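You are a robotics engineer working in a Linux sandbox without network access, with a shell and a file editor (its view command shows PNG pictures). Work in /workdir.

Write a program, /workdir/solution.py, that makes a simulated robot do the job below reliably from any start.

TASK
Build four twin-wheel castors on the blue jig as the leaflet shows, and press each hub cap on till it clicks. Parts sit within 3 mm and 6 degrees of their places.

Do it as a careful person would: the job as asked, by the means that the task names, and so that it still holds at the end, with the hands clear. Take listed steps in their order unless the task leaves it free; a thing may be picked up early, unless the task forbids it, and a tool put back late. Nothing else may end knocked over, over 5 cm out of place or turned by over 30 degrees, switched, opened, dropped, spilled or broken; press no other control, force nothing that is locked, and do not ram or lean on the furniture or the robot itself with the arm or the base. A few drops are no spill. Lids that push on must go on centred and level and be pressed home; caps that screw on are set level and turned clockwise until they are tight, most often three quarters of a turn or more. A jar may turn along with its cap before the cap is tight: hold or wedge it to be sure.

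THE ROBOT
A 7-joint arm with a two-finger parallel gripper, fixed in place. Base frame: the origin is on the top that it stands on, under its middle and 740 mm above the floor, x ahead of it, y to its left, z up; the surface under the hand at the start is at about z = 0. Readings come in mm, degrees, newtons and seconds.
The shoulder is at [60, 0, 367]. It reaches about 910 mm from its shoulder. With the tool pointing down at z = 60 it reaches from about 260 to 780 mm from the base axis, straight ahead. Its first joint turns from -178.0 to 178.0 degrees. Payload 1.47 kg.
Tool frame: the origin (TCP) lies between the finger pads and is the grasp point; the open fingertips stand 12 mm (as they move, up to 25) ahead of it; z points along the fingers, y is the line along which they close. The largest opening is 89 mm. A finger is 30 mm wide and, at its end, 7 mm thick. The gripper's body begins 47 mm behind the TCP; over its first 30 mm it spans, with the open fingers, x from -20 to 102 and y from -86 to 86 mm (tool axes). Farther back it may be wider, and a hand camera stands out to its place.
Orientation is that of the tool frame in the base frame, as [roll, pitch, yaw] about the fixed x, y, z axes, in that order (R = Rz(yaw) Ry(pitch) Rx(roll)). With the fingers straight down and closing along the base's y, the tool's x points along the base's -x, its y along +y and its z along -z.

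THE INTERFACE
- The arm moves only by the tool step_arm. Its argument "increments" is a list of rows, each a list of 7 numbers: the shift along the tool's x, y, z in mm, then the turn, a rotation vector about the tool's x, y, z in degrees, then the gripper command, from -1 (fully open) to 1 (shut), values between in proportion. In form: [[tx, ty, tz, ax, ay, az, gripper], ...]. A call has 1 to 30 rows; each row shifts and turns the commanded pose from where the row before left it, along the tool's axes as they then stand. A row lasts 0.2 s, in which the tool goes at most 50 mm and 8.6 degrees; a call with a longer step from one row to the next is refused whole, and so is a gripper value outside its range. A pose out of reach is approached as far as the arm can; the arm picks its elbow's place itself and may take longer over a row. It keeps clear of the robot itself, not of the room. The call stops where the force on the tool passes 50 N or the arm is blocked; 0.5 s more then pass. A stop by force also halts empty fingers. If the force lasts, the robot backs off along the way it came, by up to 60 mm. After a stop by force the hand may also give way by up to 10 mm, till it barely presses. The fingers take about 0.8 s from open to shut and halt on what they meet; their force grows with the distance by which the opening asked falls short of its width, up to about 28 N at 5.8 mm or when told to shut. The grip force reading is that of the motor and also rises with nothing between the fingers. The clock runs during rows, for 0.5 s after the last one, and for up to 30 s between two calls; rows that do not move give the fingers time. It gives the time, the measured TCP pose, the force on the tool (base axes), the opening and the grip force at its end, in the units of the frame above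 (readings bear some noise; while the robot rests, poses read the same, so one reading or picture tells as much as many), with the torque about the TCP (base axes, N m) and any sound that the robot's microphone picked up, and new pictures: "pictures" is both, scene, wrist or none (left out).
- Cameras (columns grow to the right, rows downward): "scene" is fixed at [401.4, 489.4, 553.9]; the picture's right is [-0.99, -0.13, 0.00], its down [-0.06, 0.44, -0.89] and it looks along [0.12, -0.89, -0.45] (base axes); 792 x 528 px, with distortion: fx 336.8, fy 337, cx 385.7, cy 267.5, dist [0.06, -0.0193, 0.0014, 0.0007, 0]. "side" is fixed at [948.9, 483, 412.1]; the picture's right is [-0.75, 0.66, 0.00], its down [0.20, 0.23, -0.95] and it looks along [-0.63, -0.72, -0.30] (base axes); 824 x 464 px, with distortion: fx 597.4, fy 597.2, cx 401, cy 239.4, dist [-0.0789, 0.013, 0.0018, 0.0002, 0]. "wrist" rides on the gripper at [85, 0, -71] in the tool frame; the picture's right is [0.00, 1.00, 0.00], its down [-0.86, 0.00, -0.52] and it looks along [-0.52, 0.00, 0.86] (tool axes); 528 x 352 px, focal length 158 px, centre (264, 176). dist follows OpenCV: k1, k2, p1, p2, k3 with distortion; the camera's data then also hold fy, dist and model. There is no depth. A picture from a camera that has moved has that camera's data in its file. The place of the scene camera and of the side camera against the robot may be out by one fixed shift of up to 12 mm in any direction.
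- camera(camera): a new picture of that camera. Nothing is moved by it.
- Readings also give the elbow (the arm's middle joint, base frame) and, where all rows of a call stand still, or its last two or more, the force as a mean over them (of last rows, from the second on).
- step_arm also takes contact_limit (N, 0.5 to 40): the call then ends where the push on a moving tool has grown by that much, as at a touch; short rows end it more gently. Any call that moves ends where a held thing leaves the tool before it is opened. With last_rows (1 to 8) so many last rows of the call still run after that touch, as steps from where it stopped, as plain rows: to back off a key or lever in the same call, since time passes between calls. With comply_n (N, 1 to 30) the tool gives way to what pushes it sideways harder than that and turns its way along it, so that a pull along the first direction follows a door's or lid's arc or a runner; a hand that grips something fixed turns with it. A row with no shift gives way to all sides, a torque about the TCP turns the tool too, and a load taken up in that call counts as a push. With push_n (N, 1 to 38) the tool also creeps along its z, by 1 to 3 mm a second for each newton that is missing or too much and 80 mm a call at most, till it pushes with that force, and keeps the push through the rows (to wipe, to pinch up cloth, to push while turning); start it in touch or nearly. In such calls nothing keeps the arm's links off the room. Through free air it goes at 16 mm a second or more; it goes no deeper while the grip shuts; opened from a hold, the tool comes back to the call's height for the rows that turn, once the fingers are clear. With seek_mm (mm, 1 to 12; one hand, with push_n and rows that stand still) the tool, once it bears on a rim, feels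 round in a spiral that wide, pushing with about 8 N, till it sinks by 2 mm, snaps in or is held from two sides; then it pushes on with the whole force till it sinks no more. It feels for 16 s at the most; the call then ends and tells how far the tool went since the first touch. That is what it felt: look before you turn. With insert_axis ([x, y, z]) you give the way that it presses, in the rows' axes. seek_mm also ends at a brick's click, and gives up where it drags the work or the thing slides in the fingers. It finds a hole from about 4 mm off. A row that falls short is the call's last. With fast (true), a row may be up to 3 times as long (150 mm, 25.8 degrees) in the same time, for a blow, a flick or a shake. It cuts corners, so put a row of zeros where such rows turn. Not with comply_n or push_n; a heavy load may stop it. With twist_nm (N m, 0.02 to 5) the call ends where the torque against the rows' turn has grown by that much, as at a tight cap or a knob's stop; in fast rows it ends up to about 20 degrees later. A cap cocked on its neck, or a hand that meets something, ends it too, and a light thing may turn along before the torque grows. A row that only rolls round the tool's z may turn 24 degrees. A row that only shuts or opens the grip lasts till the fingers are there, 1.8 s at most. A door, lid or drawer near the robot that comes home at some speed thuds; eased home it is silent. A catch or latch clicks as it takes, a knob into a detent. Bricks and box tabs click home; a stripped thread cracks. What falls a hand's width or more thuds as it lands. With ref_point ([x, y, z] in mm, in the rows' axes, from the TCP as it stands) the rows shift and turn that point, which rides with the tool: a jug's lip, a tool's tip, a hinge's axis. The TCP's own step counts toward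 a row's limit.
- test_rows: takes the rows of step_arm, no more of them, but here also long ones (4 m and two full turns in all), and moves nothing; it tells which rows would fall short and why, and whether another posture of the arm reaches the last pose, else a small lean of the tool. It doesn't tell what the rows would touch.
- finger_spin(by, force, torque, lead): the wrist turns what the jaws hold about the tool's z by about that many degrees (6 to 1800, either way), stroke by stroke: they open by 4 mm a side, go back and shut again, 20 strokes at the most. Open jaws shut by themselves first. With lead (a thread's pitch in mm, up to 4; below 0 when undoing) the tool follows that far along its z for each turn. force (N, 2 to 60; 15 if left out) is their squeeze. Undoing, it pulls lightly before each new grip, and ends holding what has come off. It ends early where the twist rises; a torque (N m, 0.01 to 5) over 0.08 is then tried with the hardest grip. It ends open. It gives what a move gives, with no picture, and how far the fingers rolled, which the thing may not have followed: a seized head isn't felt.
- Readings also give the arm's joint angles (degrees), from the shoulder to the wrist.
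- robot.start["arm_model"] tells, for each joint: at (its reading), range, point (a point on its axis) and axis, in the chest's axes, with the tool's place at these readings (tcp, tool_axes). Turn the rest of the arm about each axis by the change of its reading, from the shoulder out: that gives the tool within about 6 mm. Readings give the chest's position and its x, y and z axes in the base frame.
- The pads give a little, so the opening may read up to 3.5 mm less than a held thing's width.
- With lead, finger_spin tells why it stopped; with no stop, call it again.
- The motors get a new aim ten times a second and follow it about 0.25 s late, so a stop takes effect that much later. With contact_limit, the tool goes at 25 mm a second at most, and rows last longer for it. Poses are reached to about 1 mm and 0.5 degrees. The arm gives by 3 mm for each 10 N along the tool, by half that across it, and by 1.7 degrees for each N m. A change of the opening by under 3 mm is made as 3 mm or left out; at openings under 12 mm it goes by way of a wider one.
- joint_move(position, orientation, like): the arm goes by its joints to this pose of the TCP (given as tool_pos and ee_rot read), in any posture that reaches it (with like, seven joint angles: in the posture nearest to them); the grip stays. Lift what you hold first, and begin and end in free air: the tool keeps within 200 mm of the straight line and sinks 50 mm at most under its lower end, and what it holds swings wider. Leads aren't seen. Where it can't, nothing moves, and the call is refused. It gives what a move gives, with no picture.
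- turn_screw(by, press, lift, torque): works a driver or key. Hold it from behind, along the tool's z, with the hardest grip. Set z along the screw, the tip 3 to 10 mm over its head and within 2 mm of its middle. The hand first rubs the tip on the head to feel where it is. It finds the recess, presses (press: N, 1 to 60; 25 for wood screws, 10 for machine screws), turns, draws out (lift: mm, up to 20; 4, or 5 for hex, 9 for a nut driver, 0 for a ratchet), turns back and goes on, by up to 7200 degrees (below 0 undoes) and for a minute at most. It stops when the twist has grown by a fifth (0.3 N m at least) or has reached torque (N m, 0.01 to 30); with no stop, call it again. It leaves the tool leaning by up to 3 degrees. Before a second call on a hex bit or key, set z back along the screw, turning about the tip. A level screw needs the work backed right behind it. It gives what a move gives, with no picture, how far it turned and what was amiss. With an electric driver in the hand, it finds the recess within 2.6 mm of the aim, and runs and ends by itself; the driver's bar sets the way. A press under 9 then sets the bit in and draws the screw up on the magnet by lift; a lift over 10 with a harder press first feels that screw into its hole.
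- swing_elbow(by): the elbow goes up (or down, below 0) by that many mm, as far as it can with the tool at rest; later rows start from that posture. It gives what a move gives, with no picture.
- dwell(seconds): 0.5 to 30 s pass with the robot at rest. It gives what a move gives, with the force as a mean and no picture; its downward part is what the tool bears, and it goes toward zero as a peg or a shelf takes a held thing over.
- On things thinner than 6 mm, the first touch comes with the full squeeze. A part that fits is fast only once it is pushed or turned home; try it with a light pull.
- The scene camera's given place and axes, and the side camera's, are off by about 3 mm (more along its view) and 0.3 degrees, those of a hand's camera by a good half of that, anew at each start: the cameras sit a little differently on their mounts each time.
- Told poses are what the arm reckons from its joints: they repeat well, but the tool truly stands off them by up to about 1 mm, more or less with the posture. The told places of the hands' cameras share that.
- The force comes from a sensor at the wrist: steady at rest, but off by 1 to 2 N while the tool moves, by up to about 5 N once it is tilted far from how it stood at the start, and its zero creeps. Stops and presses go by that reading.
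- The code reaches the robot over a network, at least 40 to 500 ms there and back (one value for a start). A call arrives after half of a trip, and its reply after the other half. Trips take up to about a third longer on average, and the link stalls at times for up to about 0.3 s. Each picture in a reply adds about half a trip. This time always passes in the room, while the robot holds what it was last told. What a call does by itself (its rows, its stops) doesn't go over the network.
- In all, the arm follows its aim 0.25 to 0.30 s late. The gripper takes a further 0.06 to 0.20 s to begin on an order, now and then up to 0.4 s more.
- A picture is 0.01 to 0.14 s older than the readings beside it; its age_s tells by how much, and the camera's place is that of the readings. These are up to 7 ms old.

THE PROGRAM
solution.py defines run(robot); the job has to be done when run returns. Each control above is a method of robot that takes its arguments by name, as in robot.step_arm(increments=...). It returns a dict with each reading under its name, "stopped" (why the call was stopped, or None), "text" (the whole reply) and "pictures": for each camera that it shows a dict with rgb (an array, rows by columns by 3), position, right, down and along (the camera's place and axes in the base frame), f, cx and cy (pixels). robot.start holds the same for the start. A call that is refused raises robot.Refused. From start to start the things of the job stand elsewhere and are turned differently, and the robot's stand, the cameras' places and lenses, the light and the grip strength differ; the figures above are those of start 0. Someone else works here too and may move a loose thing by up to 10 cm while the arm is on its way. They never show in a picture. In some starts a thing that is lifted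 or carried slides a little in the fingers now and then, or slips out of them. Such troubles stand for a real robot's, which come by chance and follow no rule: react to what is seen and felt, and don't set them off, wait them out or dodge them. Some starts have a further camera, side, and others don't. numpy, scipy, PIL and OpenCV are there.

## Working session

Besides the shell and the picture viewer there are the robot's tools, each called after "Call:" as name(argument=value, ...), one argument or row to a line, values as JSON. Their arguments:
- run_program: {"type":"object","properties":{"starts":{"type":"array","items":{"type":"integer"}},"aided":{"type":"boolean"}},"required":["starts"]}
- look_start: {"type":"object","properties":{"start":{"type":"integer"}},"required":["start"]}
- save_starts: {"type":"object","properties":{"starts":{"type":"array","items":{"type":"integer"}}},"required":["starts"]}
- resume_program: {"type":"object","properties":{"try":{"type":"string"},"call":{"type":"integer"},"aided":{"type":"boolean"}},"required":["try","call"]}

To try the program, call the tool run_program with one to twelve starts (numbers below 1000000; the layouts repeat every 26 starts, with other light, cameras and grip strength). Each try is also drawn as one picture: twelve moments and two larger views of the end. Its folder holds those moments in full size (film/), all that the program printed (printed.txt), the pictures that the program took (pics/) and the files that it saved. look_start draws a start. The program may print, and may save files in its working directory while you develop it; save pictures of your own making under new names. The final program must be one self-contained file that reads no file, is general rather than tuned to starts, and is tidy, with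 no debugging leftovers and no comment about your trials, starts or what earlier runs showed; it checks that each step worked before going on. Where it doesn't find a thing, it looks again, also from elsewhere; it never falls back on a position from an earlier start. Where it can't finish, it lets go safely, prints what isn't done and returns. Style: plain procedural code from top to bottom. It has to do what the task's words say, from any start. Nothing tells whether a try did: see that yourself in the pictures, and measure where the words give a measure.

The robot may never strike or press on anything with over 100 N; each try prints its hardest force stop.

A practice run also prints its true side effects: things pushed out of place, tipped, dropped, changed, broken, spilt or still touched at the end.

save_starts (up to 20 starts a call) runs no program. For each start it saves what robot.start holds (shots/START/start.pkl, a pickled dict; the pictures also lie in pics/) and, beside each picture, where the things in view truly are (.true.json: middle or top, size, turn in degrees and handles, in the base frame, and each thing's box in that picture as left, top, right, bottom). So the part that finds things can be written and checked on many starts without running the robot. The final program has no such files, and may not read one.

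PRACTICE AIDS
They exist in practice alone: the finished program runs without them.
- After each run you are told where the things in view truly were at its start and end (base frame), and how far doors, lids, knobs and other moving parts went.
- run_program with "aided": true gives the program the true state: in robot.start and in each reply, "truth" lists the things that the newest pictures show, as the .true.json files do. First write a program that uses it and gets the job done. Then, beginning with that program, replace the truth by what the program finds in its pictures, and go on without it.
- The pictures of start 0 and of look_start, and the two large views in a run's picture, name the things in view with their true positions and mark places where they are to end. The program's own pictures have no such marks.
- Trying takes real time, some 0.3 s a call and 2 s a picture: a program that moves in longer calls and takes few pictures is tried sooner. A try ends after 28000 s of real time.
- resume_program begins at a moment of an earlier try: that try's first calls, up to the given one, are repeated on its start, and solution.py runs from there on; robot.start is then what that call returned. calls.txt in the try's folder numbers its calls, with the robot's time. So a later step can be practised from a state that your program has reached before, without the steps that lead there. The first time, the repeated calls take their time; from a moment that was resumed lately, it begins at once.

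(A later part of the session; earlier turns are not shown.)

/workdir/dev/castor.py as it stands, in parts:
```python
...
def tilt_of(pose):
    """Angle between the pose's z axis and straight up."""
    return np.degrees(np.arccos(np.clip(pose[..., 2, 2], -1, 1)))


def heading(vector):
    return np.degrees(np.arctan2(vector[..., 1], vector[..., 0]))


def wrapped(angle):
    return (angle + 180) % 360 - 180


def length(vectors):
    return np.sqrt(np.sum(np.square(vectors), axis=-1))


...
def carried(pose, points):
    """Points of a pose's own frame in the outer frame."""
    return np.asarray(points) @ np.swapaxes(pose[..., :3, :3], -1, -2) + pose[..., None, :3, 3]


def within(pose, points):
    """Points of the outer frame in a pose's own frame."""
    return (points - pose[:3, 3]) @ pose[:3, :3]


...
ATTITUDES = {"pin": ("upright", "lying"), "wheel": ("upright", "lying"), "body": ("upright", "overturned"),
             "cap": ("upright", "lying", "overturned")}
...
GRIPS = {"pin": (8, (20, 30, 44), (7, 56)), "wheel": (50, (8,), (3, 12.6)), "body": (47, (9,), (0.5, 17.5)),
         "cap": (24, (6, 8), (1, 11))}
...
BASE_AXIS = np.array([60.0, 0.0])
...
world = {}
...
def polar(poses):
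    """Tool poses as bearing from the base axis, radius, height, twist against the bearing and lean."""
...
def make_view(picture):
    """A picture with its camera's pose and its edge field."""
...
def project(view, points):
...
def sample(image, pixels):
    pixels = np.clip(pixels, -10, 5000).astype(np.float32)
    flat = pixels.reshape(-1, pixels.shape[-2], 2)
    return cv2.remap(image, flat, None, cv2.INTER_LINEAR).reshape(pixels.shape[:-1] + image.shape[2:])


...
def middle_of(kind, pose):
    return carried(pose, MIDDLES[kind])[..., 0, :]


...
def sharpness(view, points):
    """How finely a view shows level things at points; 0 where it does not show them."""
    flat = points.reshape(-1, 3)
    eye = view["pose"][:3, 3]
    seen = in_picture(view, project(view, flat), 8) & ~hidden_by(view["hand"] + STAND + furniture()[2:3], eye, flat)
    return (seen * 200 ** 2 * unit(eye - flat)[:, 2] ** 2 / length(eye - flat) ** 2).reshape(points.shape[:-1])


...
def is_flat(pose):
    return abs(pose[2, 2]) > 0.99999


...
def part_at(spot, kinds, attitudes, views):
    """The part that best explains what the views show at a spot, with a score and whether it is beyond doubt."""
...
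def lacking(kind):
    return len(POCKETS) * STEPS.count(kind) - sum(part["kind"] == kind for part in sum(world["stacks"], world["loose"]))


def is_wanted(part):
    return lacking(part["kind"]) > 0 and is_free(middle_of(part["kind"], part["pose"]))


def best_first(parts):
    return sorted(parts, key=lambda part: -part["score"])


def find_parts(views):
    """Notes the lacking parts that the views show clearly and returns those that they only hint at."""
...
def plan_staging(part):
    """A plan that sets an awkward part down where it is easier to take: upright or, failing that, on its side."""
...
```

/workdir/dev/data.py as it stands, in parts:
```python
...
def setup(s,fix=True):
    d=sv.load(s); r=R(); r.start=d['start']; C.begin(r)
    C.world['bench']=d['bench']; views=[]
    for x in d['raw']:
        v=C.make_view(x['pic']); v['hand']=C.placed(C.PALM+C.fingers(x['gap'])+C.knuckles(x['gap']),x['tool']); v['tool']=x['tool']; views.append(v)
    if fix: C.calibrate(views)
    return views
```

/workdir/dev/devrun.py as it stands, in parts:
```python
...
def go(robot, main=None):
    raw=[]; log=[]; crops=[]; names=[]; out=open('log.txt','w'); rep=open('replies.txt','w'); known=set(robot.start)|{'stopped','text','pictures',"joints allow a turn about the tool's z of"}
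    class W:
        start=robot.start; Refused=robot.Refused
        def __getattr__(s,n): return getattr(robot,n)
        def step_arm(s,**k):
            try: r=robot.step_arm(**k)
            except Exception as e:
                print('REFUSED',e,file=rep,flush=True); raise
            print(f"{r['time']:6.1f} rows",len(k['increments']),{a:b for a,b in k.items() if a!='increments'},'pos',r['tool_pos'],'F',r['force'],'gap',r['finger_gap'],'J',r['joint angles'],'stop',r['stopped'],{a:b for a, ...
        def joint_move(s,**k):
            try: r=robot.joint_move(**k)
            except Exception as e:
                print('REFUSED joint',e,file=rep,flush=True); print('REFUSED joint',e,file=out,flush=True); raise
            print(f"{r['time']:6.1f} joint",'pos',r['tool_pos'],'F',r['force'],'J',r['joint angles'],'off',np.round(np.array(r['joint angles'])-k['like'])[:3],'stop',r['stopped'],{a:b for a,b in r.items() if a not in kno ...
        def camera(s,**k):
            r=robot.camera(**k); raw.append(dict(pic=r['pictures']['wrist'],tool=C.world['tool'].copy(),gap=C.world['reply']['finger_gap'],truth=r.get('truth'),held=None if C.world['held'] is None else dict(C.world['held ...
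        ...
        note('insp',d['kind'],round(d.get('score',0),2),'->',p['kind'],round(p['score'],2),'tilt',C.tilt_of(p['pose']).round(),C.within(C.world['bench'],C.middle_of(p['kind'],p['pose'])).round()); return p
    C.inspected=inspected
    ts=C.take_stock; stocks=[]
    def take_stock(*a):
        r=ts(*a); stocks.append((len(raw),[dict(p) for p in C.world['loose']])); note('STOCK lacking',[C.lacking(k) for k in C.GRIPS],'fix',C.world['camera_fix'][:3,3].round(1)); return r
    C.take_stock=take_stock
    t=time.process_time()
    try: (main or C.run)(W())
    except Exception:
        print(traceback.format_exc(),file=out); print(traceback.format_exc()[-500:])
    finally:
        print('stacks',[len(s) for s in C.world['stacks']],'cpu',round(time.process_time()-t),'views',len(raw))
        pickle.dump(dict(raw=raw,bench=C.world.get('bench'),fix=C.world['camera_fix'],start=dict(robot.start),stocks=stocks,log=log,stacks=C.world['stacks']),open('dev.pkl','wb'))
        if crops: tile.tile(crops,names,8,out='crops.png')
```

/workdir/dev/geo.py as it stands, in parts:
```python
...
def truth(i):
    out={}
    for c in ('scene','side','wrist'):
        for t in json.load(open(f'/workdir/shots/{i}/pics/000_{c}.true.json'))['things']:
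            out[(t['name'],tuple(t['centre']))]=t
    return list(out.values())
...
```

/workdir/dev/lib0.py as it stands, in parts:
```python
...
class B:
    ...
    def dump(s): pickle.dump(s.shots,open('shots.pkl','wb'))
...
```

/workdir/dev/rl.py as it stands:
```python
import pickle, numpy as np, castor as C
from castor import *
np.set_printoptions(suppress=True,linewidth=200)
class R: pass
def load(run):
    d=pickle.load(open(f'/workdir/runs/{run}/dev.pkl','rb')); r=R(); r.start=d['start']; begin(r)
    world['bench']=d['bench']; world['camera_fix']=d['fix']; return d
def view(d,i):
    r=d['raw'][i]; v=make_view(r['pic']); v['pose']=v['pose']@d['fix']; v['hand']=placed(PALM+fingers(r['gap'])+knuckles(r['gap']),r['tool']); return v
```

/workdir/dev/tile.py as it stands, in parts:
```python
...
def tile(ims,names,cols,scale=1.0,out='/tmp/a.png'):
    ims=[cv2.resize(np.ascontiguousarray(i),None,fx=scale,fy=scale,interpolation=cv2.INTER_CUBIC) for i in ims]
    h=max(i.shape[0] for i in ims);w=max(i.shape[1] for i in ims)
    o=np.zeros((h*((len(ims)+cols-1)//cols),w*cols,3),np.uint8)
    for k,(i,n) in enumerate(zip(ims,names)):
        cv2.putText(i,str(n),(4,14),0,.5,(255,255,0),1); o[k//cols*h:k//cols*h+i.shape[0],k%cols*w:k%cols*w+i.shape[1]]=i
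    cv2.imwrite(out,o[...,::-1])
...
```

```bash
cd /workdir/dev; ls ../runs | tail -20; cat t_b.py; head -60 ../runs/021_*31*/log.txt; cat data.py t_plan.py
```

```text
012_start23
012_start24
012_start25
013_start10
013_start18
013_start2
014_start22
015_start22
016_start22
017_start22
018_start22
019_start22
020_start10
020_start17
020_start22
020_start5
021_start27
021_start31
021_start36
021_start43
from rl import *
import time
d=load('020_start5'); world['loose']=d['stocks'][-1][1]; world['stacks']=d['stacks']
part=[p for p in world['loose'] if p['kind']=='pin'][0]
for dz in (0,-0.3,-0.6):
  b=heading(np.array([2,451.])-BASE_AXIS)
  part['pose']=raised(settled('pin',frame((-24,479,0))@about('z',-48)@about('y',99)),dz)
  grips,pitch,hold=grips_for('pin'); turns,picks,can=approaches('pin',part['pose'],grips,72); can&=hold>=4.5
  things=STAND+furniture()[2:4]+solids_of(sum(world['stacks'],world['loose']))
  r,c=np.nonzero(can&(np.abs(pitch)<=70)); W=way_out(picks[r,c]); cost=cost_of_way(W,22,things)
  print(dz,part['pose'][2,3].round(2),[(int(p),round(float(k))) for p,k in zip(pitch[c],cost) if k<np.inf],len(c))
  print([ (s[:2].round().tolist(),(p:=plan_transfer(part,frame(s),40,70)) and round(p['cost'])) for s in free_places(part)])
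 124.9 v17 insp pin 0.59 -> pin 0.63 tilt 99.0 [-29. 415.   8.]
 124.9 v17 STOCK lacking [0, 0, 0, 0] fix [-0.8  0.2  5.4]
 124.9 v17 PLAN 0 pin [ 246. -155.    9.] cost 20.6 [-5.  1. 10.] [-5.  1. 10.]
 138.2 v18 track pin 0.62 [-0.5  0.3 -0. ] [0. 0. 0.] | true-est [-0.2, 0.7, -0.0]
 144.3 v18 grip pin 7.9 28.1 [-0.3  0.3  0.1] [ 0.3 -0.5  0. ]
 151.0 v19 held pin [0.59 0.59] [-0.5  0.4  0. ] [ 0.2  0.5 -0.8] [ 0.1 -0.5  0. ] [ 0.1 -0.3  0. ]  | true-est [0.8, -0.3, 0.1]
 158.3 v19 feel [ 0.2 -0.5  0.9] [ 0.4 -0.4  0.9]
 160.9 v20 held pin [0.56 0.56] [ 0.8  0.2 -0. ] [ 0.8  0.2 -0. ] [ 0.   0.2 -0. ] [ 0.   0.4 -0. ]  | true-est [-0.9, -0.1, 1.5]
 162.8 v20 pocket [ 0.16 -0.12] 0.72
 165.8 v20 tap [-0.52 -0.05  2.63] F [-4.5 -0.1  8. ] c [15. -3.  0.]
 169.3 v20 tap [-1.75 -0.32  2.53] F [-0.6 -2.4  5.7] c [-6. 22.  0.]
 172.9 v20 tap [-1.51 -0.92  1.01] F [ 0.   0.4 -0.3] c [ -11. -106.    0.]
 174.0 v20 seated [-1.21 -0.68 -1.08] [-0.2  0.1  0.2]
 177.1 v21 check 0 -> 1 [  0.  27. -28. -27. -63.] [-0.2 -0.8] 0.0 | true-est [0.2, -0.9, -0.0]
 177.1 v21 PLAN 1 pin [153. 486.   9.] cost 13.6 [-4.  0.  0.] [-6.  0.  0.]
 185.0 v22 track pin 0.56 [-0.1 -0.9 -0. ] [-0.  0. -0.] | true-est [-0.5, -1.0, -0.0]
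 191.1 v22 grip pin 7.9 27.7 [ 0.4 -0.3 -0.2] [-0.7 -0.4 -0.6]
 197.8 v23 held pin [0.58 0.6 ] [-0.8  0.5  0. ] [-0.2  0.5 -1. ] [-0.1 -0.2 -0. ] [-0.  -0.3 -0. ]  | true-est [-0.1, -1.0, 0.6]
 205.2 v23 feel [0.6 0.1 0.7] [-0.1 -0.1  0. ]
 207.8 v24 held pin [0.55 0.56] [0.9 0.1 0. ] [1.  0.1 0. ] [-0.1 -0.4 -0. ] [-0.1 -0.7 -0. ]  | true-est [-0.3, -1.0, 0.6]
 209.8 v24 pocket [-0.21 -0.25] 0.6
 212.9 v24 tap [ 0.15 -0.05  2.91] F [-3.4 -0.9  7.6] c [ 8.  6. -0.]
 216.3 v24 tap [-0.48 -0.42  1.2 ] F [0.1 0.1 0.6] c [-27. -26.   0.]
 217.7 v24 seated [-0.68 -0.62 -0.8 ] [-0.2  0.4  0.7]
 220.8 v25 check 0 -> 1 [  0.  28. -24. -20. -46.] [-0.4 -0.4] -0.0 | true-est [0.1, -0.6, -0.0]
 220.8 v25 PLAN 2 pin [ 186. -155.    9.] cost 20.6 [ 6. -1. 10.] [ 5. -1. 10.]
 227.8 v26 track pin 0.62 [-0.6  0.4 -0. ] [0. 0. 0.] | true-est [-0.5, 0.6, -0.0]
 233.9 v26 grip pin 7.9 27.8 [-0.1 -0.5  0.1] [ 0.1  0.1 -0.2]
 242.1 v27 held pin [0.54 0.53] [0.  0.2 0. ] [ 0.2  0.2 -0.2] [ 0.  -0.6  0. ] [ 0.1 -0.8  0. ]  | true-est [0.2, -0.3, 0.4]
 249.7 v27 feel [0.4 0.5 0.5] [ 0.1 -0.2  0.5]
 252.3 v28 held pin [0.51 0.51] [0.2 0.3 0. ] [0.2 0.3 0. ] [ 0.   0.1 -0. ] [ 0.   0.2 -0. ]  | true-est [-0.8, 0.1, 0.9]
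 254.3 v28 pocket [-0.06 -0.21] 0.72
 257.6 v28 tap [1.04 0.87 3.99] F [-2.7  0.2 10.5] c [ 9. -2.  0.]
 261.1 v28 tap [0.89 1.38 3.81] F [-2.6 -2.   9.8] c [ 3. 22. -0.]
 264.5 v28 tap [ 0.15 -0.02  3.41] F [-1.8 -0.3  7.2] c [-5.  2.  0.]
 268.1 v28 tap [1.84 0.07 3.89] F [-3.  -0.9  9.7] c [12.  0. -0.]
 271.7 v28 tap [ 1.65 -0.02  3.91] F [-3.3 -1.4 10. ] c [18. 11. -0.]
 277.1 v28 feel [ 0.4 -0.1  0. ] [-0.4 -0.3  0.8]
 279.7 v29 held pin [0.52 0.51] [0.5 0.3 0. ] [0.5 0.3 0. ] [-0.1 -0.2 -0. ] [-0.  -0.4 -0. ]  | true-est [-1.0, -0.4, 1.4]
 281.6 v29 pocket [ 0.16 -0.03] 0.73
 284.6 v29 tap [-0.25 -0.32  2.99] F [-1.9 -0.5  5.8] c [-6.  3.  0.]
 288.1 v29 tap [ 1.53 -0.8   3.69] F [-2.1 -0.8  7.1] c [17.  8. -0.]
 291.5 v29 tap [-0.04 -1.17  2.99] F [-2.  -0.6  6.7] c [ 3. 11. -0.]
 295.1 v29 tap [-0.23 -1.99  3.  ] F [-1.5  0.   4.8] c [ 8. -2.  0.]
 298.7 v29 tap [-1.21 -1.47  1.28] F [ 0.8  0.6 -0.3] c [-141.  -48.    0.]
 299.8 v29 seated [-1.15 -1.62 -0.81] [ 0.5  0.3 -0.1]
 302.9 v30 check 0 -> 1 [  0.  36. -24. -18. -55.] [-0.1 -0.6] -0.0 | true-est [0.4, -0.8, -0.0]
 302.9 v30 STAGE pin [252. 556.  12.] cost 17.0 [17.  0. -1.] [-27. 460.  13.] [-116.   -1.    0.]
 312.0 v31 track pin 0.56 [ 0.4  0.5 -0.1] [-0.2 -0.2 -0. ] | true-est [1.9, -1.7, 0.4]
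 319.1 v31 grip pin 7.9 27.8 [0.2 0.9 0.1] [0.1 0.5 0.3]
 347.6 v34 insp pin 0 -> pin 0.49 tilt 99.0 [-280.  280.    8.]
 347.6 v34 STAGE pin [-27. 461.  13.] cost 15.0 [63. -1.  0.] [-24. 479.  13.] [ 0. -0.  1.]
 353.6 v35 track pin 0.6 [-0.2 -0.   0.2] [-0.8  0.3 -0.1] | true-est [-1.7, -0.7, 0.1]
 359.6 v35 grip pin 7.9 28.1 [-0.1  0.   0.4] [0.1 0.2 0.2]
 390.2 v38 insp pin 0 -> pin 0.49 tilt 99.0 [-299.  281.    8.]
 390.2 v38 STAGE pin [-23. 481.  12.] cost 14.2 [-0.  0.  1.] [-24. 479.  13.] [ 0. -0.  1.]
 397.7 v39 track pin 0.48 [0.1 0.3 0.1] [0.2 0.3 0. ] | true-est [-1.3, -1.0, 0.2]
 403.8 v39 grip pin 7.9 27.8 [-0.3 -0.3  0.1] [ 0.2  0.  -0.1]
 431.7 v42 insp pin 0 -> pin 0.48 tilt 99.0 [-301.  280.    8.]
 431.7 v42 STAGE pin [-25. 479.  13.] cost 14.2 [ 1. -0.  1.] [-24. 479.  13.] [ 0. -0.  1.]
import numpy as np, sv, geo
import castor as C
class R: pass
def setup(s,fix=True):
    d=sv.load(s); r=R(); r.start=d['start']; C.begin(r)
    C.world['bench']=d['bench']; views=[]
    for x in d['raw']:
        v=C.make_view(x['pic']); v['hand']=C.placed(C.PALM+C.fingers(x['gap'])+C.knuckles(x['gap']),x['tool']); v['tool']=x['tool']; views.append(v)
    if fix: C.calibrate(views)
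    return views
from castor import *
import data,pickle,sys,time
s=int(sys.argv[1]); views=data.setup(s); world['loose']=[dict(kind=k,pose=p) for k,p,sc in pickle.load(open(f'/tmp/found{s}.pkl','rb'))]
for part in world['loose']:
    t=time.time(); l=STEPS.index(part['kind']); o=[]
    for place in (0,3):
        p=plan_transfer(part,seat_of(place,l),40 if l==0 else 89-SEATS[l],30)
        o.append(None if p is None else (round(float(p['cost']),1),polar(part['pose']@p['grip'])[3:].round().tolist(),polar(p['place'])[3:].round().tolist(),np.linalg.inv(p['grip'])[:3,3].round().tolist()))
    print(part['kind'],part['pose'][:3,3].round(),round(time.time()-t,1),o)
```

```bash
cd /workdir/dev; python3 - <<'E'
s=open('devrun.py').read()
s=s.replace("""    class W:
""","""    count=[0]
    class Cap(BaseException): pass
    def tick():
        count[0]+=1
        if count[0]>2600 or time.time()-T0>3000: raise Cap()
    T0=time.time()
    class W:
""")
s=s.replace("""        def step_arm(s,**k):
""","""        def step_arm(s,**k):
            tick()
""").replace("""        def joint_move(s,**k):
""","""        def joint_move(s,**k):
            tick()
""").replace("except Exception:\n        print(traceback","except (Exception,Cap):\n        print(traceback")
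s=s.replace("'views',len(raw))","'views',len(raw),'calls',count[0])")
open('devrun.py','w').write(s)
E
grep -n "tick\|Cap" devrun.py
```

```text
8:    class Cap(BaseException): pass
9:    def tick():
11:        if count[0]>2600 or time.time()-T0>3000: raise Cap()
17:            tick()
23:            tick()
54:    except (Exception,Cap):
```

```bash
cd /workdir/runs; for d in 01[4-9]* 020* 021_start27 021_start36 021_start43; do echo == $d; grep -A4 "STAGE" $d/log.txt | cut -c1-170 | head -24; done; ls /tmp/found*.pkl | wc -l; du -sh /workdir/runs; df -h /workdir | tail -1
```

```text
== 014_start22
== 015_start22
== 016_start22
== 017_start22
== 018_start22
== 019_start22
== 020_start10
== 020_start17
== 020_start22
== 020_start5
== 021_start27
1198.9 v110 STAGE cap [820. 228.   6.] cost 66.7 [ 11.   5. -25.] [628. 176.   9.] [-46. -43. -42.]
1208.2 v111 track cap 0.57 [-0.  -0.2 -0. ] [-0. -0.  0.]
1215.0 v111 grip cap 23.6 27.9 [-0.2  0.5  0.3] [-0.  -0.1 -0.3]
1250.9 v114 insp cap 0 -> cap 0.54 tilt 0.0 [ 41. 200.  15.]
1250.9 v114 PLAN 3 cap [629. 175.   9.] cost 21.0 [-2.  0.  0.] [ 7.  0. -0.]
== 021_start36
1020.9 v87 STAGE cap [517. 333.  11.] cost 71.5 [ 98. -13.  -2.] [543. 262.   9.] [-62. -62. -33.]
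1030.7 v88 track cap 0.51 [ 0.3 -0.   0. ] [-0.1  0.1  0. ]
1038.2 v88 grip cap 23.2 27.7 [-0.1  0.3  0.1] [ 0.1 -0.  -0.3]
1079.3 v91 insp cap 0 -> cap 0.58 tilt 0.0 [-81. 200.  15.]
1079.3 v91 PLAN 0 cap [542. 262.   9.] cost 21.0 [1. 0. 0.] [4. 0. 0.]
--
1142.2 v95 STAGE cap [731. 315.   8.] cost 61.6 [ 20.   5. -14.] [586. 248.   9.] [-46. -43. -42.]
1151.0 v96 track cap 0.53 [-0.1 -0.5 -0. ] [ 0. -0.  0.]
1158.8 v96 grip cap 24.3 27.4 [-0.1 -0.5  0.3] [ 0.1 -0.   0.9]
1198.4 v99 insp cap 0 -> cap 0.54 tilt 0.0 [-40. 220.  15.]
1198.4 v99 PLAN 1 cap [586. 248.   9.] cost 21.0 [5. 0. 0.] [-3.  0.  0.]
--
1266.5 v103 STAGE cap [ 331. -264.    6.] cost 65.3 [-175.   10.  -15.] [ 303. -149.    9.] [-103.   49.  -11.]
1277.1 v104 track cap 0.32 [-0.3  0.1 -0. ] [0.  0.1 0. ]
1284.7 v104 grip cap 23.6 27.7 [ 0.  -0.1  0.1] [ 0.1  0.2 -0.3]
1319.1 v107 insp cap 0 -> cap 0.57 tilt 0.0 [  40. -258.   15.]
1319.1 v107 PLAN 2 cap [ 304. -147.    9.] cost 21.0 [ 1.  0. -0.] [0. 0. 0.]
--
1384.0 v111 STAGE cap [ 189. -190.    8.] cost 44.4 [-76.  45.  11.] [ 261. -191.    9.] [-0. -0.  0.]
1392.8 v112 track cap 0.32 [-0.4 -0.3 -0.1] [-0.  0. -0.]
1400.4 v112 grip cap 23.6 28.4 [ 0.1 -0.5  0.7] [-0.2  0.2 -0.2]
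1436.9 v115 insp cap 0 -> cap 0.56 tilt 0.0 [  39. -321.   15.]
1436.9 v115 PLAN 3 cap [ 259. -192.    9.] cost 21.0 [-1.  0.  0.] [7. 0. 0.]
== 021_start43
1360.3 v137 STAGE cap [ 414. -402.    5.] cost 35.8 [-30.  18.  31.] [ 319. -351.    9.] [-0. -0.  0.]
1368.5 v138 track cap 0.49 [ 0.1 -0.2 -0. ] [-0.  0.  0.]
1374.3 v138 TROUBLE the fingers met something on the way to the cap
1401.7 v141 check 4 -> 4 [  0. -68. -73.  92. 270.] [-1.  -0.2] 0.0 | true-est [0.4, 0.4, -0.2]
1495.0 v156 insp cap 0.54 -> cap 0.64 tilt 38.0 [ 135. -375.   10.]
--
1495.0 v156 STAGE cap [ 414. -402.    6.] cost 36.9 [-30.  19.  33.] [ 319. -351.    9.] [-0. -0.  0.]
1504.4 v157 track cap 0.49 [-0.3  0.1 -0. ] [ 0. -0. -0.]
1509.8 v157 TROUBLE the fingers met something on the way to the cap
1536.7 v160 check 4 -> 4 [  0. -72. -77.  98. 267.] [-0.9 -0.2] 0.0 | true-est [0.3, 0.3, -0.2]
1631.1 v175 insp cap 0.52 -> cap 0.62 tilt 36.0 [ 135. -375.   10.]
--
1631.1 v175 STAGE cap [ 414. -402.    5.] cost 35.5 [-31.  18.  30.] [ 319. -351.    9.] [ 0. -0. -0.]
1640.0 v176 track cap 0.49 [-0.3 -0.2 -0. ] [ 0. -0. -0.]
1646.0 v176 TROUBLE the fingers met something on the way to the cap
1672.5 v179 check 4 -> 4 [  0. -66. -72. 101. 268.] [-0.9 -0.1] 0.0 | true-est [0.4, 0.3, -0.2]
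1767.3 v194 insp cap 0.55 -> cap 0.62 tilt 37.0 [ 136. -375.   11.]
--
1767.3 v194 STAGE cap [ 414. -402.    6.] cost 36.2 [-28.  17.  32.] [ 319. -351.    9.] [ 0. -0.  0.]
1776.0 v195 track cap 0.47 [-0.2 -0.5 -0.1] [-0.  -0.1 -0. ]
1781.6 v195 TROUBLE the fingers met something on the way to the cap
1809.3 v198 check 4 -> 4 [  0. -72. -77.  92. 258.] [-1.  0.] 0.0 | true-est [0.5, 0.3, -0.2]
1902.1 v213 insp cap 0.52 -> cap 0.61 tilt 30.0 [ 136. -375.    9.]
--
26
1.9G	/workdir/runs
/dev/vda        252G  3.4G   78G   5% /
```

```bash
cd /workdir/dev; cat > t_lying.py <<'E'
from castor import *
import data,pickle,sys,time
np.set_printoptions(suppress=True,linewidth=200)
for s in map(int,sys.argv[1:]):
    views=data.setup(s,False); world['loose']=[dict(kind=k,pose=p) for k,p,sc in pickle.load(open(f'/tmp/found{s}.pkl','rb'))]
    for part in world['loose']:
        if tilt_of(part['pose'])<25: continue
        m=middle_of(part['kind'],part['pose'])
        print(s,part['kind'],'tilt',tilt_of(part['pose']).round(),'bench',within(world['bench'],m).round(),'r',length(m[:2]-BASE_AXIS).round(),'tipdir',wrapped(heading(part['pose'][:2,2])-heading(m[:2]-BASE_AXIS)).round(),end=' ')
        p=plan_staging(part)
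        if p is None: print('NONE'); continue
        print('cost',round(p['cost']),polar(part['pose']@p['grip'])[3:].round(),'->',tilt_of(p['goal']).round(),p['goal'][:3,3].round(),polar(p['goal']@p['grip'])[3:].round())
E
OMP_NUM_THREADS=1 python3 t_lying.py $(seq 0 12) > /tmp/l1 & OMP_NUM_THREADS=1 python3 t_lying.py $(seq 13 25) > /tmp/l2; wait; cat /tmp/l1 /tmp/l2
```

```text
1 cap tilt 35.0 bench [139. 376.  13.] r 797.0 tipdir 9.0 cost 67 [  9.   4. -25.] -> 0.0 [347. 346.  -0.] [ 77.  58. -14.]
3 cap tilt 36.0 bench [-115.  377.   11.] r 557.0 tipdir 11.0 cost 54 [ 11.   3. -14.] -> 0.0 [ -0. 449.   0.] [ 61.  44. -24.]
6 cap tilt 36.0 bench [124. 375.  12.] r 488.0 tipdir 37.0 cost 35 [ 37. -21.  29.] -> 0.0 [ 20. 312.   0.] [ 0. -0. -0.]
16 cap tilt 41.0 bench [ 144. -325.   13.] r 426.0 tipdir 1.0 cost 53 [12. 12. -7.] -> 0.0 [650.  -1.   0.] [ -0.  -0. -50.]
17 cap tilt 34.0 bench [ 136. -377.   11.] r 539.0 tipdir -18.0 cost 33 [-17.   4.  13.] -> 0.0 [  59. -370.    0.] [  0.  -0. -20.]
19 pin tilt 99.0 bench [-139.  424.    8.] r 600.0 tipdir 9.0 cost 17 [ 9.  0. -1.] -> 99.0 [-27. 460.  13.] [-116.   -1.    0.]
20 pin tilt 99.0 bench [-136.  344.    8.] r 670.0 tipdir -169.0 NONE
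21 pin tilt 99.0 bench [ 97. 423.   8.] r 672.0 tipdir 29.0 cost 17 [28.  0. -1.] -> 99.0 [ 65. 465.  13.] [116.   1.   0.]
21 pin tilt 99.0 bench [  23. -415.    8.] r 344.0 tipdir -47.0 cost 88 [-47.  28.  27.] -> 0.0 [ 39. 450.   0.] [-137.  -41.   44.]
22 cap tilt 32.0 bench [ 20. 380.  11.] r 598.0 tipdir 16.0 cost 32 [15. -3. 12.] -> 0.0 [ 19. 448.   0.] [ -0.  -0. -20.]
23 pin tilt 99.0 bench [-143. -170.   14.] r 182.0 tipdir -153.0 NONE
23 pin tilt 99.0 bench [ 17. 413.   8.] r 781.0 tipdir 22.0 NONE
24 pin tilt 99.0 bench [-69. 414.   8.] r 603.0 tipdir 16.0 cost 17 [15.  0. -1.] -> 99.0 [-28. 460.  13.] [-116.   -1.    0.]
25 pin tilt 99.0 bench [ 46. 416.   8.] r 645.0 tipdir 25.0 cost 17 [25.  0. -1.] -> 99.0 [ 66. 466.  13.] [116.   1.   0.]
```

```bash
cd /workdir/dev; cat sv.py t_find.py; ls -la /tmp/found2.pkl; python3 - <<'E'
import json,glob
for s in (2,20,23):
    for f in glob.glob(f'/workdir/shots/{s}/pics/*scene*.true.json'):
        T=json.load(open(f)); T=T if isinstance(T,list) else T.get('things',T)
        print(s,[t for t in T if 'pin' in t['name']])
E
```

```text
import sys,pickle,glob,tile
def path(s): return sorted(glob.glob(f'/workdir/runs/*_start{s}/survey.pkl'))[-1]
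def load(s): return pickle.load(open(path(s),'rb'))
if __name__=='__main__':
    d=load(int(sys.argv[1]))
    tile.tile([r['pic']['rgb'] for r in d['raw']],range(99),3,1.0)
from castor import *
import data, geo, sys, time, pickle
from multiprocessing import Pool
cv2.setNumThreads(1)
N={'axle pin':'pin','orange wheel':'wheel','castor body':'body'}
def one(s):
    views=data.setup(s); t=time.time(); D=find_parts(views); world["rejected"]=D; T=geo.truth(s)
    o=f'{s:2d} {time.time()-t:4.1f}s '
    for k in ('wheel','body','pin','cap'):
        P=[p for p in world['loose'] if p['kind']==k]; tt=np.array([t['centre'] for t in T if N.get(t['name'])==k])
        e=[length(tt-(carried(p['pose'],(15,0,9))[0] if k=='body' else middle_of(k,p['pose']))).min() for p in P] if len(tt) else [0]
        rej=[p['score'] for p in world.get('rejected',[]) if p['kind']==k and is_free(middle_of(k,p['pose']))]
        o+=f"| {k} {len(P)} min {min([p['score'] for p in P]+[1]):.2f} rej {max(rej+[0]):.2f} e {max(e+[0]):.1f} "+''.join(f"t{tilt_of(p['pose']):.0f} " for p in P if tilt_of(p['pose'])>1)
    pickle.dump([(p['kind'],p['pose'],p['score']) for p in world['loose']],open(f'/tmp/found{s}.pkl','wb'))
    return o
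if __name__=='__main__':
    with Pool(2) as p:
        for o in p.imap(one,list(map(int,sys.argv[1:])) or range(26)): print(o,flush=True)
-rw-r--r-- 1 agent agent 3263 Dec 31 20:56 /tmp/found2.pkl
2 [{'name': 'axle pin', 'centre': [724.0, -91.0, 8.0], 'size': [24.0, 24.0, 60.0], 'yaw': -9.0, 'tilt': 99, 'foot_top_z': [-13.0, 29.0], 'box': [416, 213, 433, 231]}, {'name': 'axle pin', 'centre': [45.0, -185.0, 39.0], 'size': [24.0, 24.0, 60.0], 'yaw': 180.0, 'tilt': 0, 'foot_top_z': [9.0, 69.0], 'box': [135, 373, 163, 387]}, {'name': 'axle pin', 'centre': [736.0, -210.0, 39.0], 'size': [24.0, 24.0, 60.0], 'yaw': 155.0, 'tilt': 0, 'foot_top_z': [9.0, 69.0], 'box': [447, 240, 457, 258]}, {'name': 'axle pin', 'centre': [45.0, -245.0, 39.0], 'size': [24.0, 24.0, 60.0], 'yaw': 180.0, 'tilt': 0, 'foot_top_z': [9.0, 69.0], 'box': [141, 402, 168, 416]}]
20 [{'name': 'axle pin', 'centre': [695.0, -185.0, 39.0], 'size': [24.0, 24.0, 60.0], 'yaw': 180.0, 'tilt': 0, 'foot_top_z': [9.0, 69.0], 'box': [481, 188, 494, 210]}, {'name': 'axle pin', 'centre': [45.0, -185.0, 39.0], 'size': [24.0, 24.0, 60.0], 'yaw': 180.0, 'tilt': 0, 'foot_top_z': [9.0, 69.0], 'box': [253, 375, 271, 394]}, {'name': 'axle pin', 'centre': [694.0, -299.0, 39.0], 'size': [24.0, 24.0, 60.0], 'yaw': 79.0, 'tilt': 0, 'foot_top_z': [9.0, 69.0], 'box': [519, 214, 534, 236]}, {'name': 'axle pin', 'centre': [-47.0, -308.0, 8.0], 'size': [24.0, 24.0, 60.0], 'yaw': 106.0, 'tilt': 99, 'foot_top_z': [-12.0, 28.0], 'box': [241, 465, 277, 503]}]
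23 [{'name': 'axle pin', 'centre': [762.0, 344.0, 8.0], 'size': [24.0, 24.0, 60.0], 'yaw': -35.0, 'tilt': 99, 'foot_top_z': [-13.0, 29.0], 'box': [654, 255, 666, 266]}, {'name': 'axle pin', 'centre': [183.0, -243.0, 8.0], 'size': [24.0, 24.0, 60.0], 'yaw': -40.0, 'tilt': 99, 'foot_top_z': [-12.0, 28.0], 'box': [471, 459, 504, 502]}, {'name': 'axle pin', 'centre': [642.0, 307.0, 39.0], 'size': [24.0, 24.0, 60.0], 'yaw': -150.0, 'tilt': 0, 'foot_top_z': [9.0, 69.0], 'box': [616, 246, 632, 269]}, {'name': 'axle pin', 'centre': [205.0, -141.0, 39.0], 'size': [24.0, 24.0, 60.0], 'yaw': -135.0, 'tilt': 0, 'foot_top_z': [9.0, 69.0], 'box': [479, 392, 495, 422]}]
```

```bash
cd /workdir/dev; cat geo.py | head -40; cat > mkscenes.py <<'E'
from castor import *
import data, geo, sys, time, pickle
from multiprocessing import Pool
cv2.setNumThreads(1)
N={'axle pin':'pin','orange wheel':'wheel','castor body':'body'}
def one(s):
    views=data.setup(s); D=find_parts(views); T=geo.truth(s); o=f'{s} '
    world['loose']=[p for p in world['loose'] if p['kind']!='pin' or is_flat(p['pose'])]
    for t in T:
        if t['name']=='axle pin' and t['tilt']>20:
            p=part_at(np.array(t['centre']),['pin'],['lying'],views); world['loose'].append(p)
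            m=middle_of('pin',p['pose'])
            o+=f"| lying {t['centre']} yaw {t['yaw']} fit {heading(p['pose'][:2,2]):.0f} sc {p['score']:.2f} e {length(m-t['centre']):.1f} r {length(m[:2]-BASE_AXIS):.0f} dir {wrapped(heading(p['pose'][:2,2])-heading(m[:2]-BASE_AXIS)):.0f}"
    for d in best_first(D):
        if is_wanted(d):
            spot=middle_of(d['kind'],d['pose'])
            p=part_at(spot,['cap'],ATTITUDES['cap'],views) if d['kind']=='cap' else d
            world['loose'].append(p); o+=f"| doubt {p['kind']} {p['score']:.2f} t{tilt_of(p['pose']):.0f}"
    o+=f" lacking {[lacking(k) for k in GRIPS]}"
    pickle.dump(dict(loose=world['loose'],bench=world['bench'],start=world['robot'].start),open(f'/workdir/dev/scenes/{s}.pkl','wb'))
    return o
if __name__=='__main__':
    with Pool(2) as p:
        for o in p.imap(one,list(map(int,sys.argv[1:])) or range(26)): print(o,flush=True)
E
mkdir -p scenes; OMP_NUM_THREADS=1 python3 mkscenes.py
```

```text
import numpy as np, cv2, pickle, json
def load(i): return pickle.load(open(f'/workdir/shots/{i}/start.pkl','rb'))
def truth(i):
    out={}
    for c in ('scene','side','wrist'):
        for t in json.load(open(f'/workdir/shots/{i}/pics/000_{c}.true.json'))['things']:
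            out[(t['name'],tuple(t['centre']))]=t
    return list(out.values())
def axes(p):
    A=np.array([p['right'],p['down'],p['along']],float)
    u,s,vt=np.linalg.svd(A); return u@vt
def proj(p,X):
    X=np.asarray(X,float)
    c=(X-np.asarray(p['position']))@axes(p).T
    z=np.maximum(c[...,2],1e-3)
    x,y=c[...,0]/z,c[...,1]/z
    if 'dist' in p:
        k1,k2,p1,p2,k3=p['dist']; r=x*x+y*y; g=1+k1*r+k2*r*r+k3*r**3
        x,y=x*g+2*p1*x*y+p2*(r+2*x*x),y*g+p1*(r+2*y*y)+2*p2*x*y
    return np.stack([p['f']*x+p['cx'],p.get('fy',p['f'])*y+p['cy']],-1)
def ray(p,uv):
    uv=np.asarray(uv,float).reshape(-1,1,2)
    K=np.array([[p['f'],0,p['cx']],[0,p.get('fy',p['f']),p['cy']],[0,0,1]])
    n=cv2.undistortPoints(uv,K,np.asarray(p.get('dist',np.zeros(5)),float)).reshape(-1,2)
    d=np.c_[n,np.ones(len(n))]@axes(p); return d/np.linalg.norm(d,axis=1,keepdims=True)
def hit(p,uv,z):
    d=ray(p,uv); o=np.asarray(p['position']); return o+d*((z-o[2])/d[:,2])[:,None]
def ortho(p,x0,x1,y0,y1,z,s=1.0):
    xs=np.arange(x0,x1,1/s); ys=np.arange(y1,y0,-1/s)
    X,Y=np.meshgrid(xs,ys); uv=proj(p,np.stack([X,Y,np.full_like(X,z)],-1)).astype(np.float32)
    return cv2.remap(p['rgb'],uv[...,0],uv[...,1],cv2.INTER_CUBIC)
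def grid(im,x0,x1,y0,y1,s,step=50):
    im=im.copy()
    for x in range(int(np.ceil(x0/step)*step),int(x1),step):
        u=int(round((x-x0)*s)); im[:,u]=(im[:,u]*0.6+np.array([0,255,0])*0.4); cv2.putText(im,str(x),(u+2,12),0,0.4,(255,255,0),1)
    for y in range(int(np.ceil(y0/step)*step)+0,int(y1),step):
        v=min(int(round((y1-y)*s)),im.shape[0]-1); im[v]=(im[v]*0.6+np.array([0,255,0])*0.4); cv2.putText(im,str(y),(2,v-2),0,0.4,(255,255,0),1)
    return im
def save(n,im): cv2.imwrite(n,np.ascontiguousarray(im[...,::-1]))
0 | doubt cap 0.63 t0 lacking [0, 0, 0, 0]
1 | doubt cap 0.55 t34 lacking [0, 0, 0, 0]
2 | lying [724.0, -91.0, 8.0] yaw -9.0 fit 90 sc 0.51 e 1.4 r 671 dir 98| doubt cap 0.47 t42 lacking [0, 0, 0, 0]
3 | doubt cap 0.63 t35| doubt cap 0.36 t0 lacking [0, 0, 0, 0]
4 | lying [322.0, 582.0, 8.0] yaw -164.0 fit 88 sc 0.47 e 4.9 r 634 dir 23 lacking [0, 0, 0, 0]
5 | lying [251.0, 584.0, 8.0] yaw 171.0 fit 89 sc 0.54 e 1.5 r 616 dir 17 lacking [0, 0, 0, 0]
6 | doubt cap 0.63 t43 lacking [0, 0, 0, 0]
7  lacking [0, 0, 0, 0]
8  lacking [0, 0, 0, 0]
9  lacking [0, 0, 0, 0]
10 | doubt cap 0.58 t39| doubt pin 0.48 t0| doubt cap 0.45 t43| doubt cap 0.46 t135| doubt cap 0.38 t0 lacking [0, 0, 0, 0]
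11  lacking [0, 0, 0, 0]
12 | lying [84.0, 449.0, 8.0] yaw -81.0 fit -178 sc 0.49 e 0.4 r 450 dir 95| doubt cap 0.53 t34 lacking [0, 0, 0, 0]
13  lacking [0, 0, 0, 0]
14 | doubt cap 0.51 t33 lacking [0, 0, 0, 0]
15 | lying [363.0, 590.0, 8.0] yaw -179.0 fit 89 sc 0.48 e 0.6 r 664 dir 26| doubt cap 0.66 t0| doubt cap 0.50 t45 lacking [0, 0, 0, 0]
16 | doubt cap 0.33 t90 lacking [0, 0, 0, 0]
17 | doubt cap 0.52 t47 lacking [0, 0, 0, 0]
18 | lying [386.0, 88.0, 8.0] yaw 176.0 fit 89 sc 0.48 e 0.9 r 338 dir 73| lying [334.0, 97.0, 8.0] yaw -160.0 fit 91 sc 0.48 e 0.7 r 291 dir 72| doubt cap 0.61 t40 lacking [0, 0, 0, 0]
19 | lying [143.0, 594.0, 8.0] yaw -17.0 fit 90 sc 0.46 e 0.9 r 599 dir 8 lacking [0, 0, 0, 0]
20 | lying [-47.0, -308.0, 8.0] yaw 106.0 fit 171 sc 0.42 e 2.4 r 324 dir -79| doubt cap 0.67 t0 lacking [0, 0, 0, 0]
21 | lying [378.0, 588.0, 8.0] yaw -179.0 fit 89 sc 0.47 e 0.3 r 668 dir 28| lying [302.0, -244.0, 8.0] yaw -8.0 fit -89 sc 0.44 e 0.9 r 343 dir -44| doubt cap 0.45 t0 lacking [0, 0, 0, 0]
22 | doubt cap 0.56 t31 lacking [0, 0, 0, 0]
23 | lying [762.0, 344.0, 8.0] yaw -35.0 fit 49 sc 0.41 e 1.0 r 781 dir 23| lying [183.0, -243.0, 8.0] yaw -40.0 fit -143 sc 0.28 e 4.8 r 273 dir -79 lacking [0, 0, 0, 0]
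24 | lying [211.0, 583.0, 8.0] yaw -163.0 fit 89 sc 0.46 e 0.9 r 603 dir 13 lacking [0, 0, 0, 0]
25 | lying [328.0, 586.0, 8.0] yaw -8.0 fit 90 sc 0.52 e 1.0 r 645 dir 24| doubt cap 0.61 t0 lacking [0, 0, 0, 0]
```

View /workdir/start0/pics/000_scene.png

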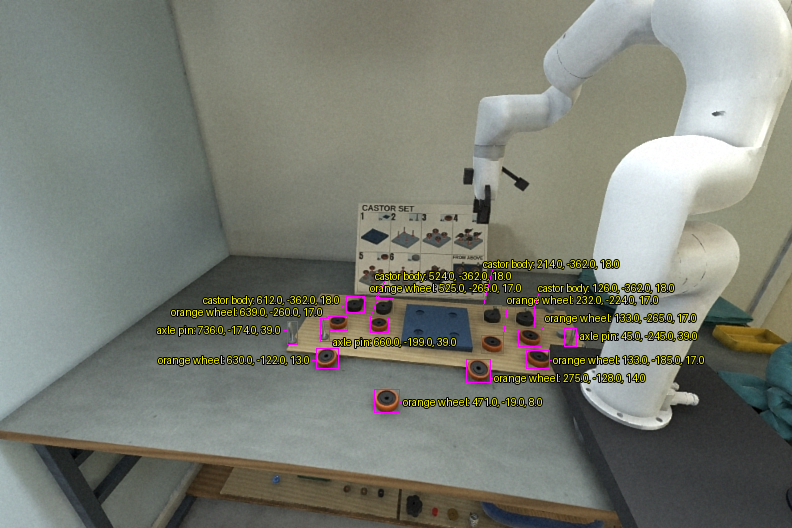

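```bash
cd /workdir/runs; grep -n "rows.*contact_limit': 5" 021_start43/replies.txt | awk '$2>1370 && $2<1376 || $2>1505 && $2<1511' | cut -c1-260; grep -h "grip body" 0*/log.txt | awk '{print $5}' | sort | uniq -c
```

```text
      6 45.1
      7 45.2
      4 45.3
      4 45.5
      2 45.6
      2 45.9
      1 46.0
      2 46.1
      1 46.4
```

```bash
cd /workdir/runs; awk '($1>1364 && $1<1376) || ($1>1505 && $1<1511)' 021_start43/replies.txt | cut -c1-150; cd ../dev; python3 - <<'E'
from rl import *
d=load('021_start43')
print(d['bench'].round(2))
for i,(n,st) in enumerate(d['stocks']):
    for p in st:
        if p['kind']=='cap' and tilt_of(p['pose'])>5: print(n,within(d['bench'],p['pose'][:3,3]).round(1),(d['bench'][:3,:3].T@p['pose'][:3,2]).round(2))
print(within(d['bench'],d['raw'][138]['tool'][:3,3]), (d['bench'][:3,:3].T@d['raw'][138]['tool'][:3,:3]).round(2))
E
```

```text
1365.5 joint pos [396.6, -309.8, 90.4] F [0.7, 0.3, 0.0] J [-47.8, 38.2, 0.2, 103.8, 11.9, 64.5, 9.5] off [-0. -0.  0.] stop None {}
1367.5 joint pos [419.9, -433.0, 71.2] F [0.5, 0.2, -0.1] J [-55.3, 71.5, -1.8, 47.3, 14.7, 95.3, 19.0] off [ 1.  0. -2.] stop None {}
1368.5 rows 1 {} pos [420.0, -433.1, 71.5] F [0.8, 0.4, 0.0] gap 38.1 J [-55.2, 71.2, -2.0, 47.8, 14.8, 94.9, 19.6] stop None {}
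1369.7 rows 1 {} pos [420.0, -433.1, 71.5] F [0.7, 0.1, -0.1] gap 38.1 J [-55.2, 71.2, -2.0, 47.8, 14.8, 94.9, 19.6] stop None {}
1372.0 rows 4 {'contact_limit': 8} pos [416.5, -412.0, 43.2] F [0.7, 0.0, 0.0] gap 38.1 J [-54.1, 68.0, -1.9, 58.8, 15.3, 87.3, 17.9] stop None {}
1373.3 rows 4 {'contact_limit': 5} pos [417.1, -413.0, 41.5] F [1.1, -0.3, 1.1] gap 38.1 J [-54.0, 68.2, -2.0, 58.7, 15.3, 86.9, 18.1] stop stopped in
1374.3 rows 1 {} pos [416.4, -412.2, 50.7] F [0.4, 0.6, 0.1] gap 38.1 J [-54.0, 67.1, -2.1, 59.3, 15.3, 87.8, 18.2] stop None {}
1375.8 rows 2 {} pos [416.7, -412.4, 51.2] F [0.7, 0.4, 0.2] gap 45.9 J [-54.1, 67.1, -2.0, 59.2, 15.3, 87.8, 18.2] stop None {'mean force': [0.59, 0.
1505.6 rows 1 {} pos [420.1, -434.9, 71.4] F [0.6, -0.1, -0.1] gap 37.7 J [-56.2, 75.5, -1.2, 40.3, 15.0, 99.6, 20.4] stop None {}
1507.8 rows 4 {'contact_limit': 8} pos [415.8, -414.8, 43.3] F [-1.1, -1.3, 2.4] gap 37.7 J [-54.8, 69.8, -1.6, 55.7, 15.4, 89.4, 18.4] stop None {}
1508.9 rows 4 {'contact_limit': 5} pos [416.7, -413.8, 43.5] F [1.3, 0.0, 0.5] gap 37.7 J [-54.7, 69.5, -1.6, 56.1, 15.5, 89.2, 18.4] stop stopped in 
1509.8 rows 1 {} pos [415.6, -413.3, 53.3] F [0.2, 0.0, -0.1] gap 37.7 J [-54.9, 68.6, -1.5, 56.3, 15.6, 90.4, 18.3] stop None {}
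[[  1.     0.    -0.   279.43]
 [ -0.     1.     0.   -30.7 ]
 [  0.    -0.     1.    -0.  ]
 [  0.     0.     0.     1.  ]]
18 [ 134.8 -371.4    5.7] [ 0.11 -0.6   0.8 ]
46 [ 134.5 -371.5    6.2] [ 0.11 -0.6   0.79]
105 [ 134.7 -371.5    5.3] [ 0.11 -0.58  0.81]
157 [ 134.7 -371.5    5.7] [ 0.11 -0.6   0.79]
176 [ 134.8 -371.4    5.4] [ 0.1  -0.57  0.81]
195 [ 134.7 -371.3    5.8] [ 0.13 -0.58  0.8 ]
214 [ 134.9 -371.8    4. ] [ 0.11 -0.49  0.87]
[ 140.60698624 -402.38059893   71.49999988] [[ 0.15 -0.98 -0.12]
 [-0.79 -0.19  0.58]
 [-0.59  0.01 -0.81]]
```

```bash
cd /workdir/dev; python3 - <<'E'
from rl import *
import tile
d=load('021_start43')
ims=[d['raw'][i]['pic']['rgb'] for i in (138,154,155,156,3,4)]
tile.tile(ims,[138,154,155,156,3,4],3,1.0)
E
cat tile.py; ls ../runs/021_start43 ../runs/021_start43/film | head -40
```

```text
import sys,pickle,numpy as np,cv2
def tile(ims,names,cols,scale=1.0,out='/tmp/a.png'):
    ims=[cv2.resize(np.ascontiguousarray(i),None,fx=scale,fy=scale,interpolation=cv2.INTER_CUBIC) for i in ims]
    h=max(i.shape[0] for i in ims);w=max(i.shape[1] for i in ims)
    o=np.zeros((h*((len(ims)+cols-1)//cols),w*cols,3),np.uint8)
    for k,(i,n) in enumerate(zip(ims,names)):
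        cv2.putText(i,str(n),(4,14),0,.5,(255,255,0),1); o[k//cols*h:k//cols*h+i.shape[0],k%cols*w:k%cols*w+i.shape[1]]=i
    cv2.imwrite(out,o[...,::-1])
if __name__=='__main__':
    s=pickle.load(open(sys.argv[1],'rb')); ns=sys.argv[4:] or list(s)
    tile([s[n]['rgb'] for n in ns],ns,int(sys.argv[2]),float(sys.argv[3]))
../runs/021_start43:
calls.txt
crops.png
dev.pkl
film
film.png
log.txt
pics
printed.txt
replies.txt
solution.py

../runs/021_start43/film:
00_0s.png
01_46s.png
02_121s.png
03_192s.png
04_325s.png
05_498s.png
06_682s.png
07_911s.png
08_1120s.png
09_1381s.png
10_1697s.png
11_2010s.png
```

View /tmp/a.png

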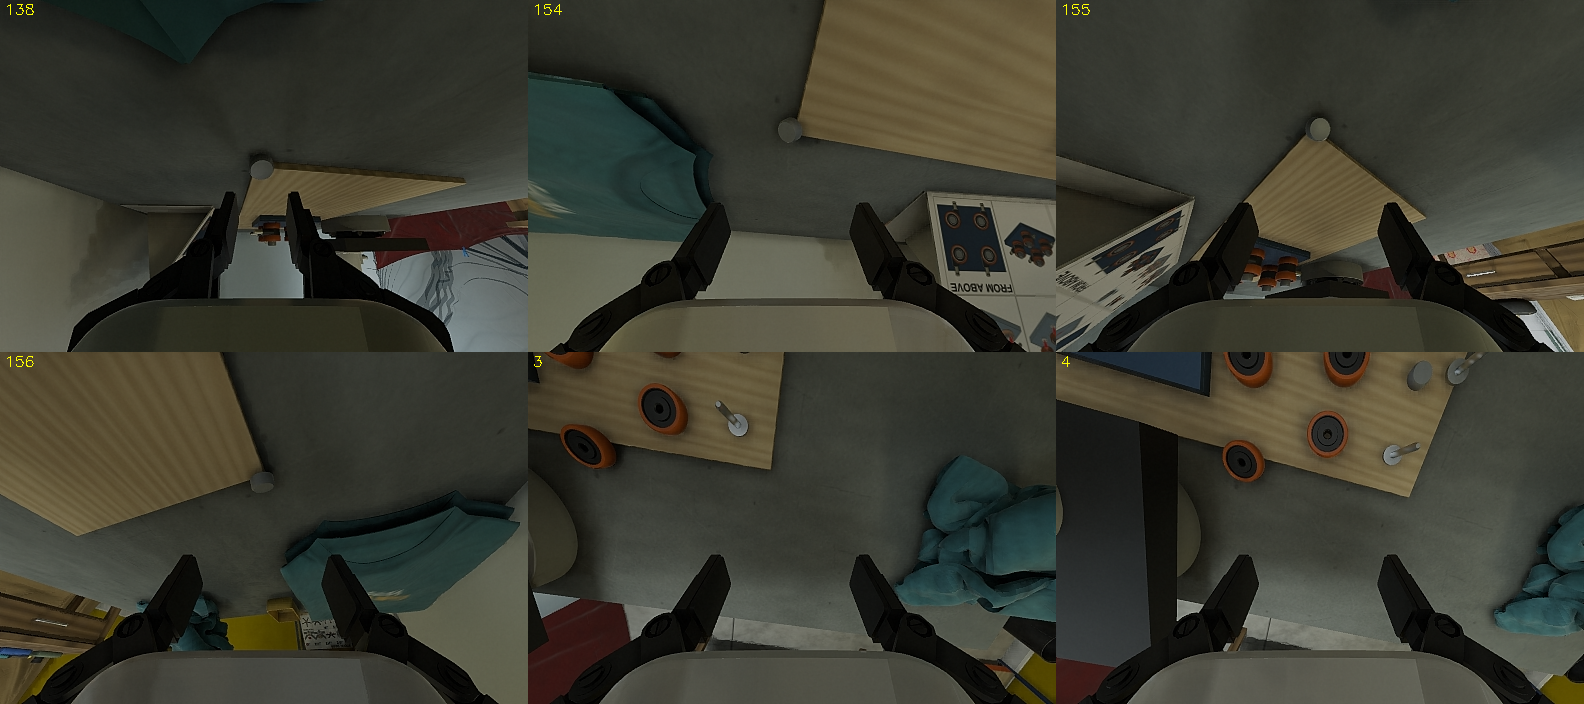

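```bash
cd /workdir/dev; cat > mosaic2.py <<'E'
from castor import *
import data, tile, sys
ims=[];L=list(map(int,sys.argv[1:]))
for s in L:
    views=data.setup(s,False); views+=[make_view(p) for k,p in world['robot'].start['pictures'].items() if k!='wrist']
    step=3
    along,across=np.meshgrid(np.arange(750,-750,-step),np.arange(330,-570,-step))
    spots=carried(world['bench'],np.dstack([across,along,0*along]).astype(float))
    best=np.zeros(along.shape);im=np.zeros(along.shape+(3,),np.uint8)
    for v in views:
        w=sharpness(v,spots); c=sample(v['image'],project(v,spots)); m=w>best; im[m]=c[m]; best[m]=w[m]
    im=np.clip(im*(110/im.mean()),0,255).astype(np.uint8)
    for mg in (100,200):
        cv2.rectangle(im,(int((750-370-mg)/step),int((330-140-mg)/step)),(int((750+370+mg)/step),int((330+140+mg)/step)),(255,255,0),1)
    ims.append(im)
tile.tile(ims,L,3,1.0)
E
OMP_NUM_THREADS=1 python3 mosaic2.py 0 1 2 3 4 5 6 7 8 9 10 11; cp /tmp/a.png /tmp/m1.png; OMP_NUM_THREADS=1 python3 mosaic2.py $(seq 12 25); cp /tmp/a.png /tmp/m2.png
```

```text
(no output)
```

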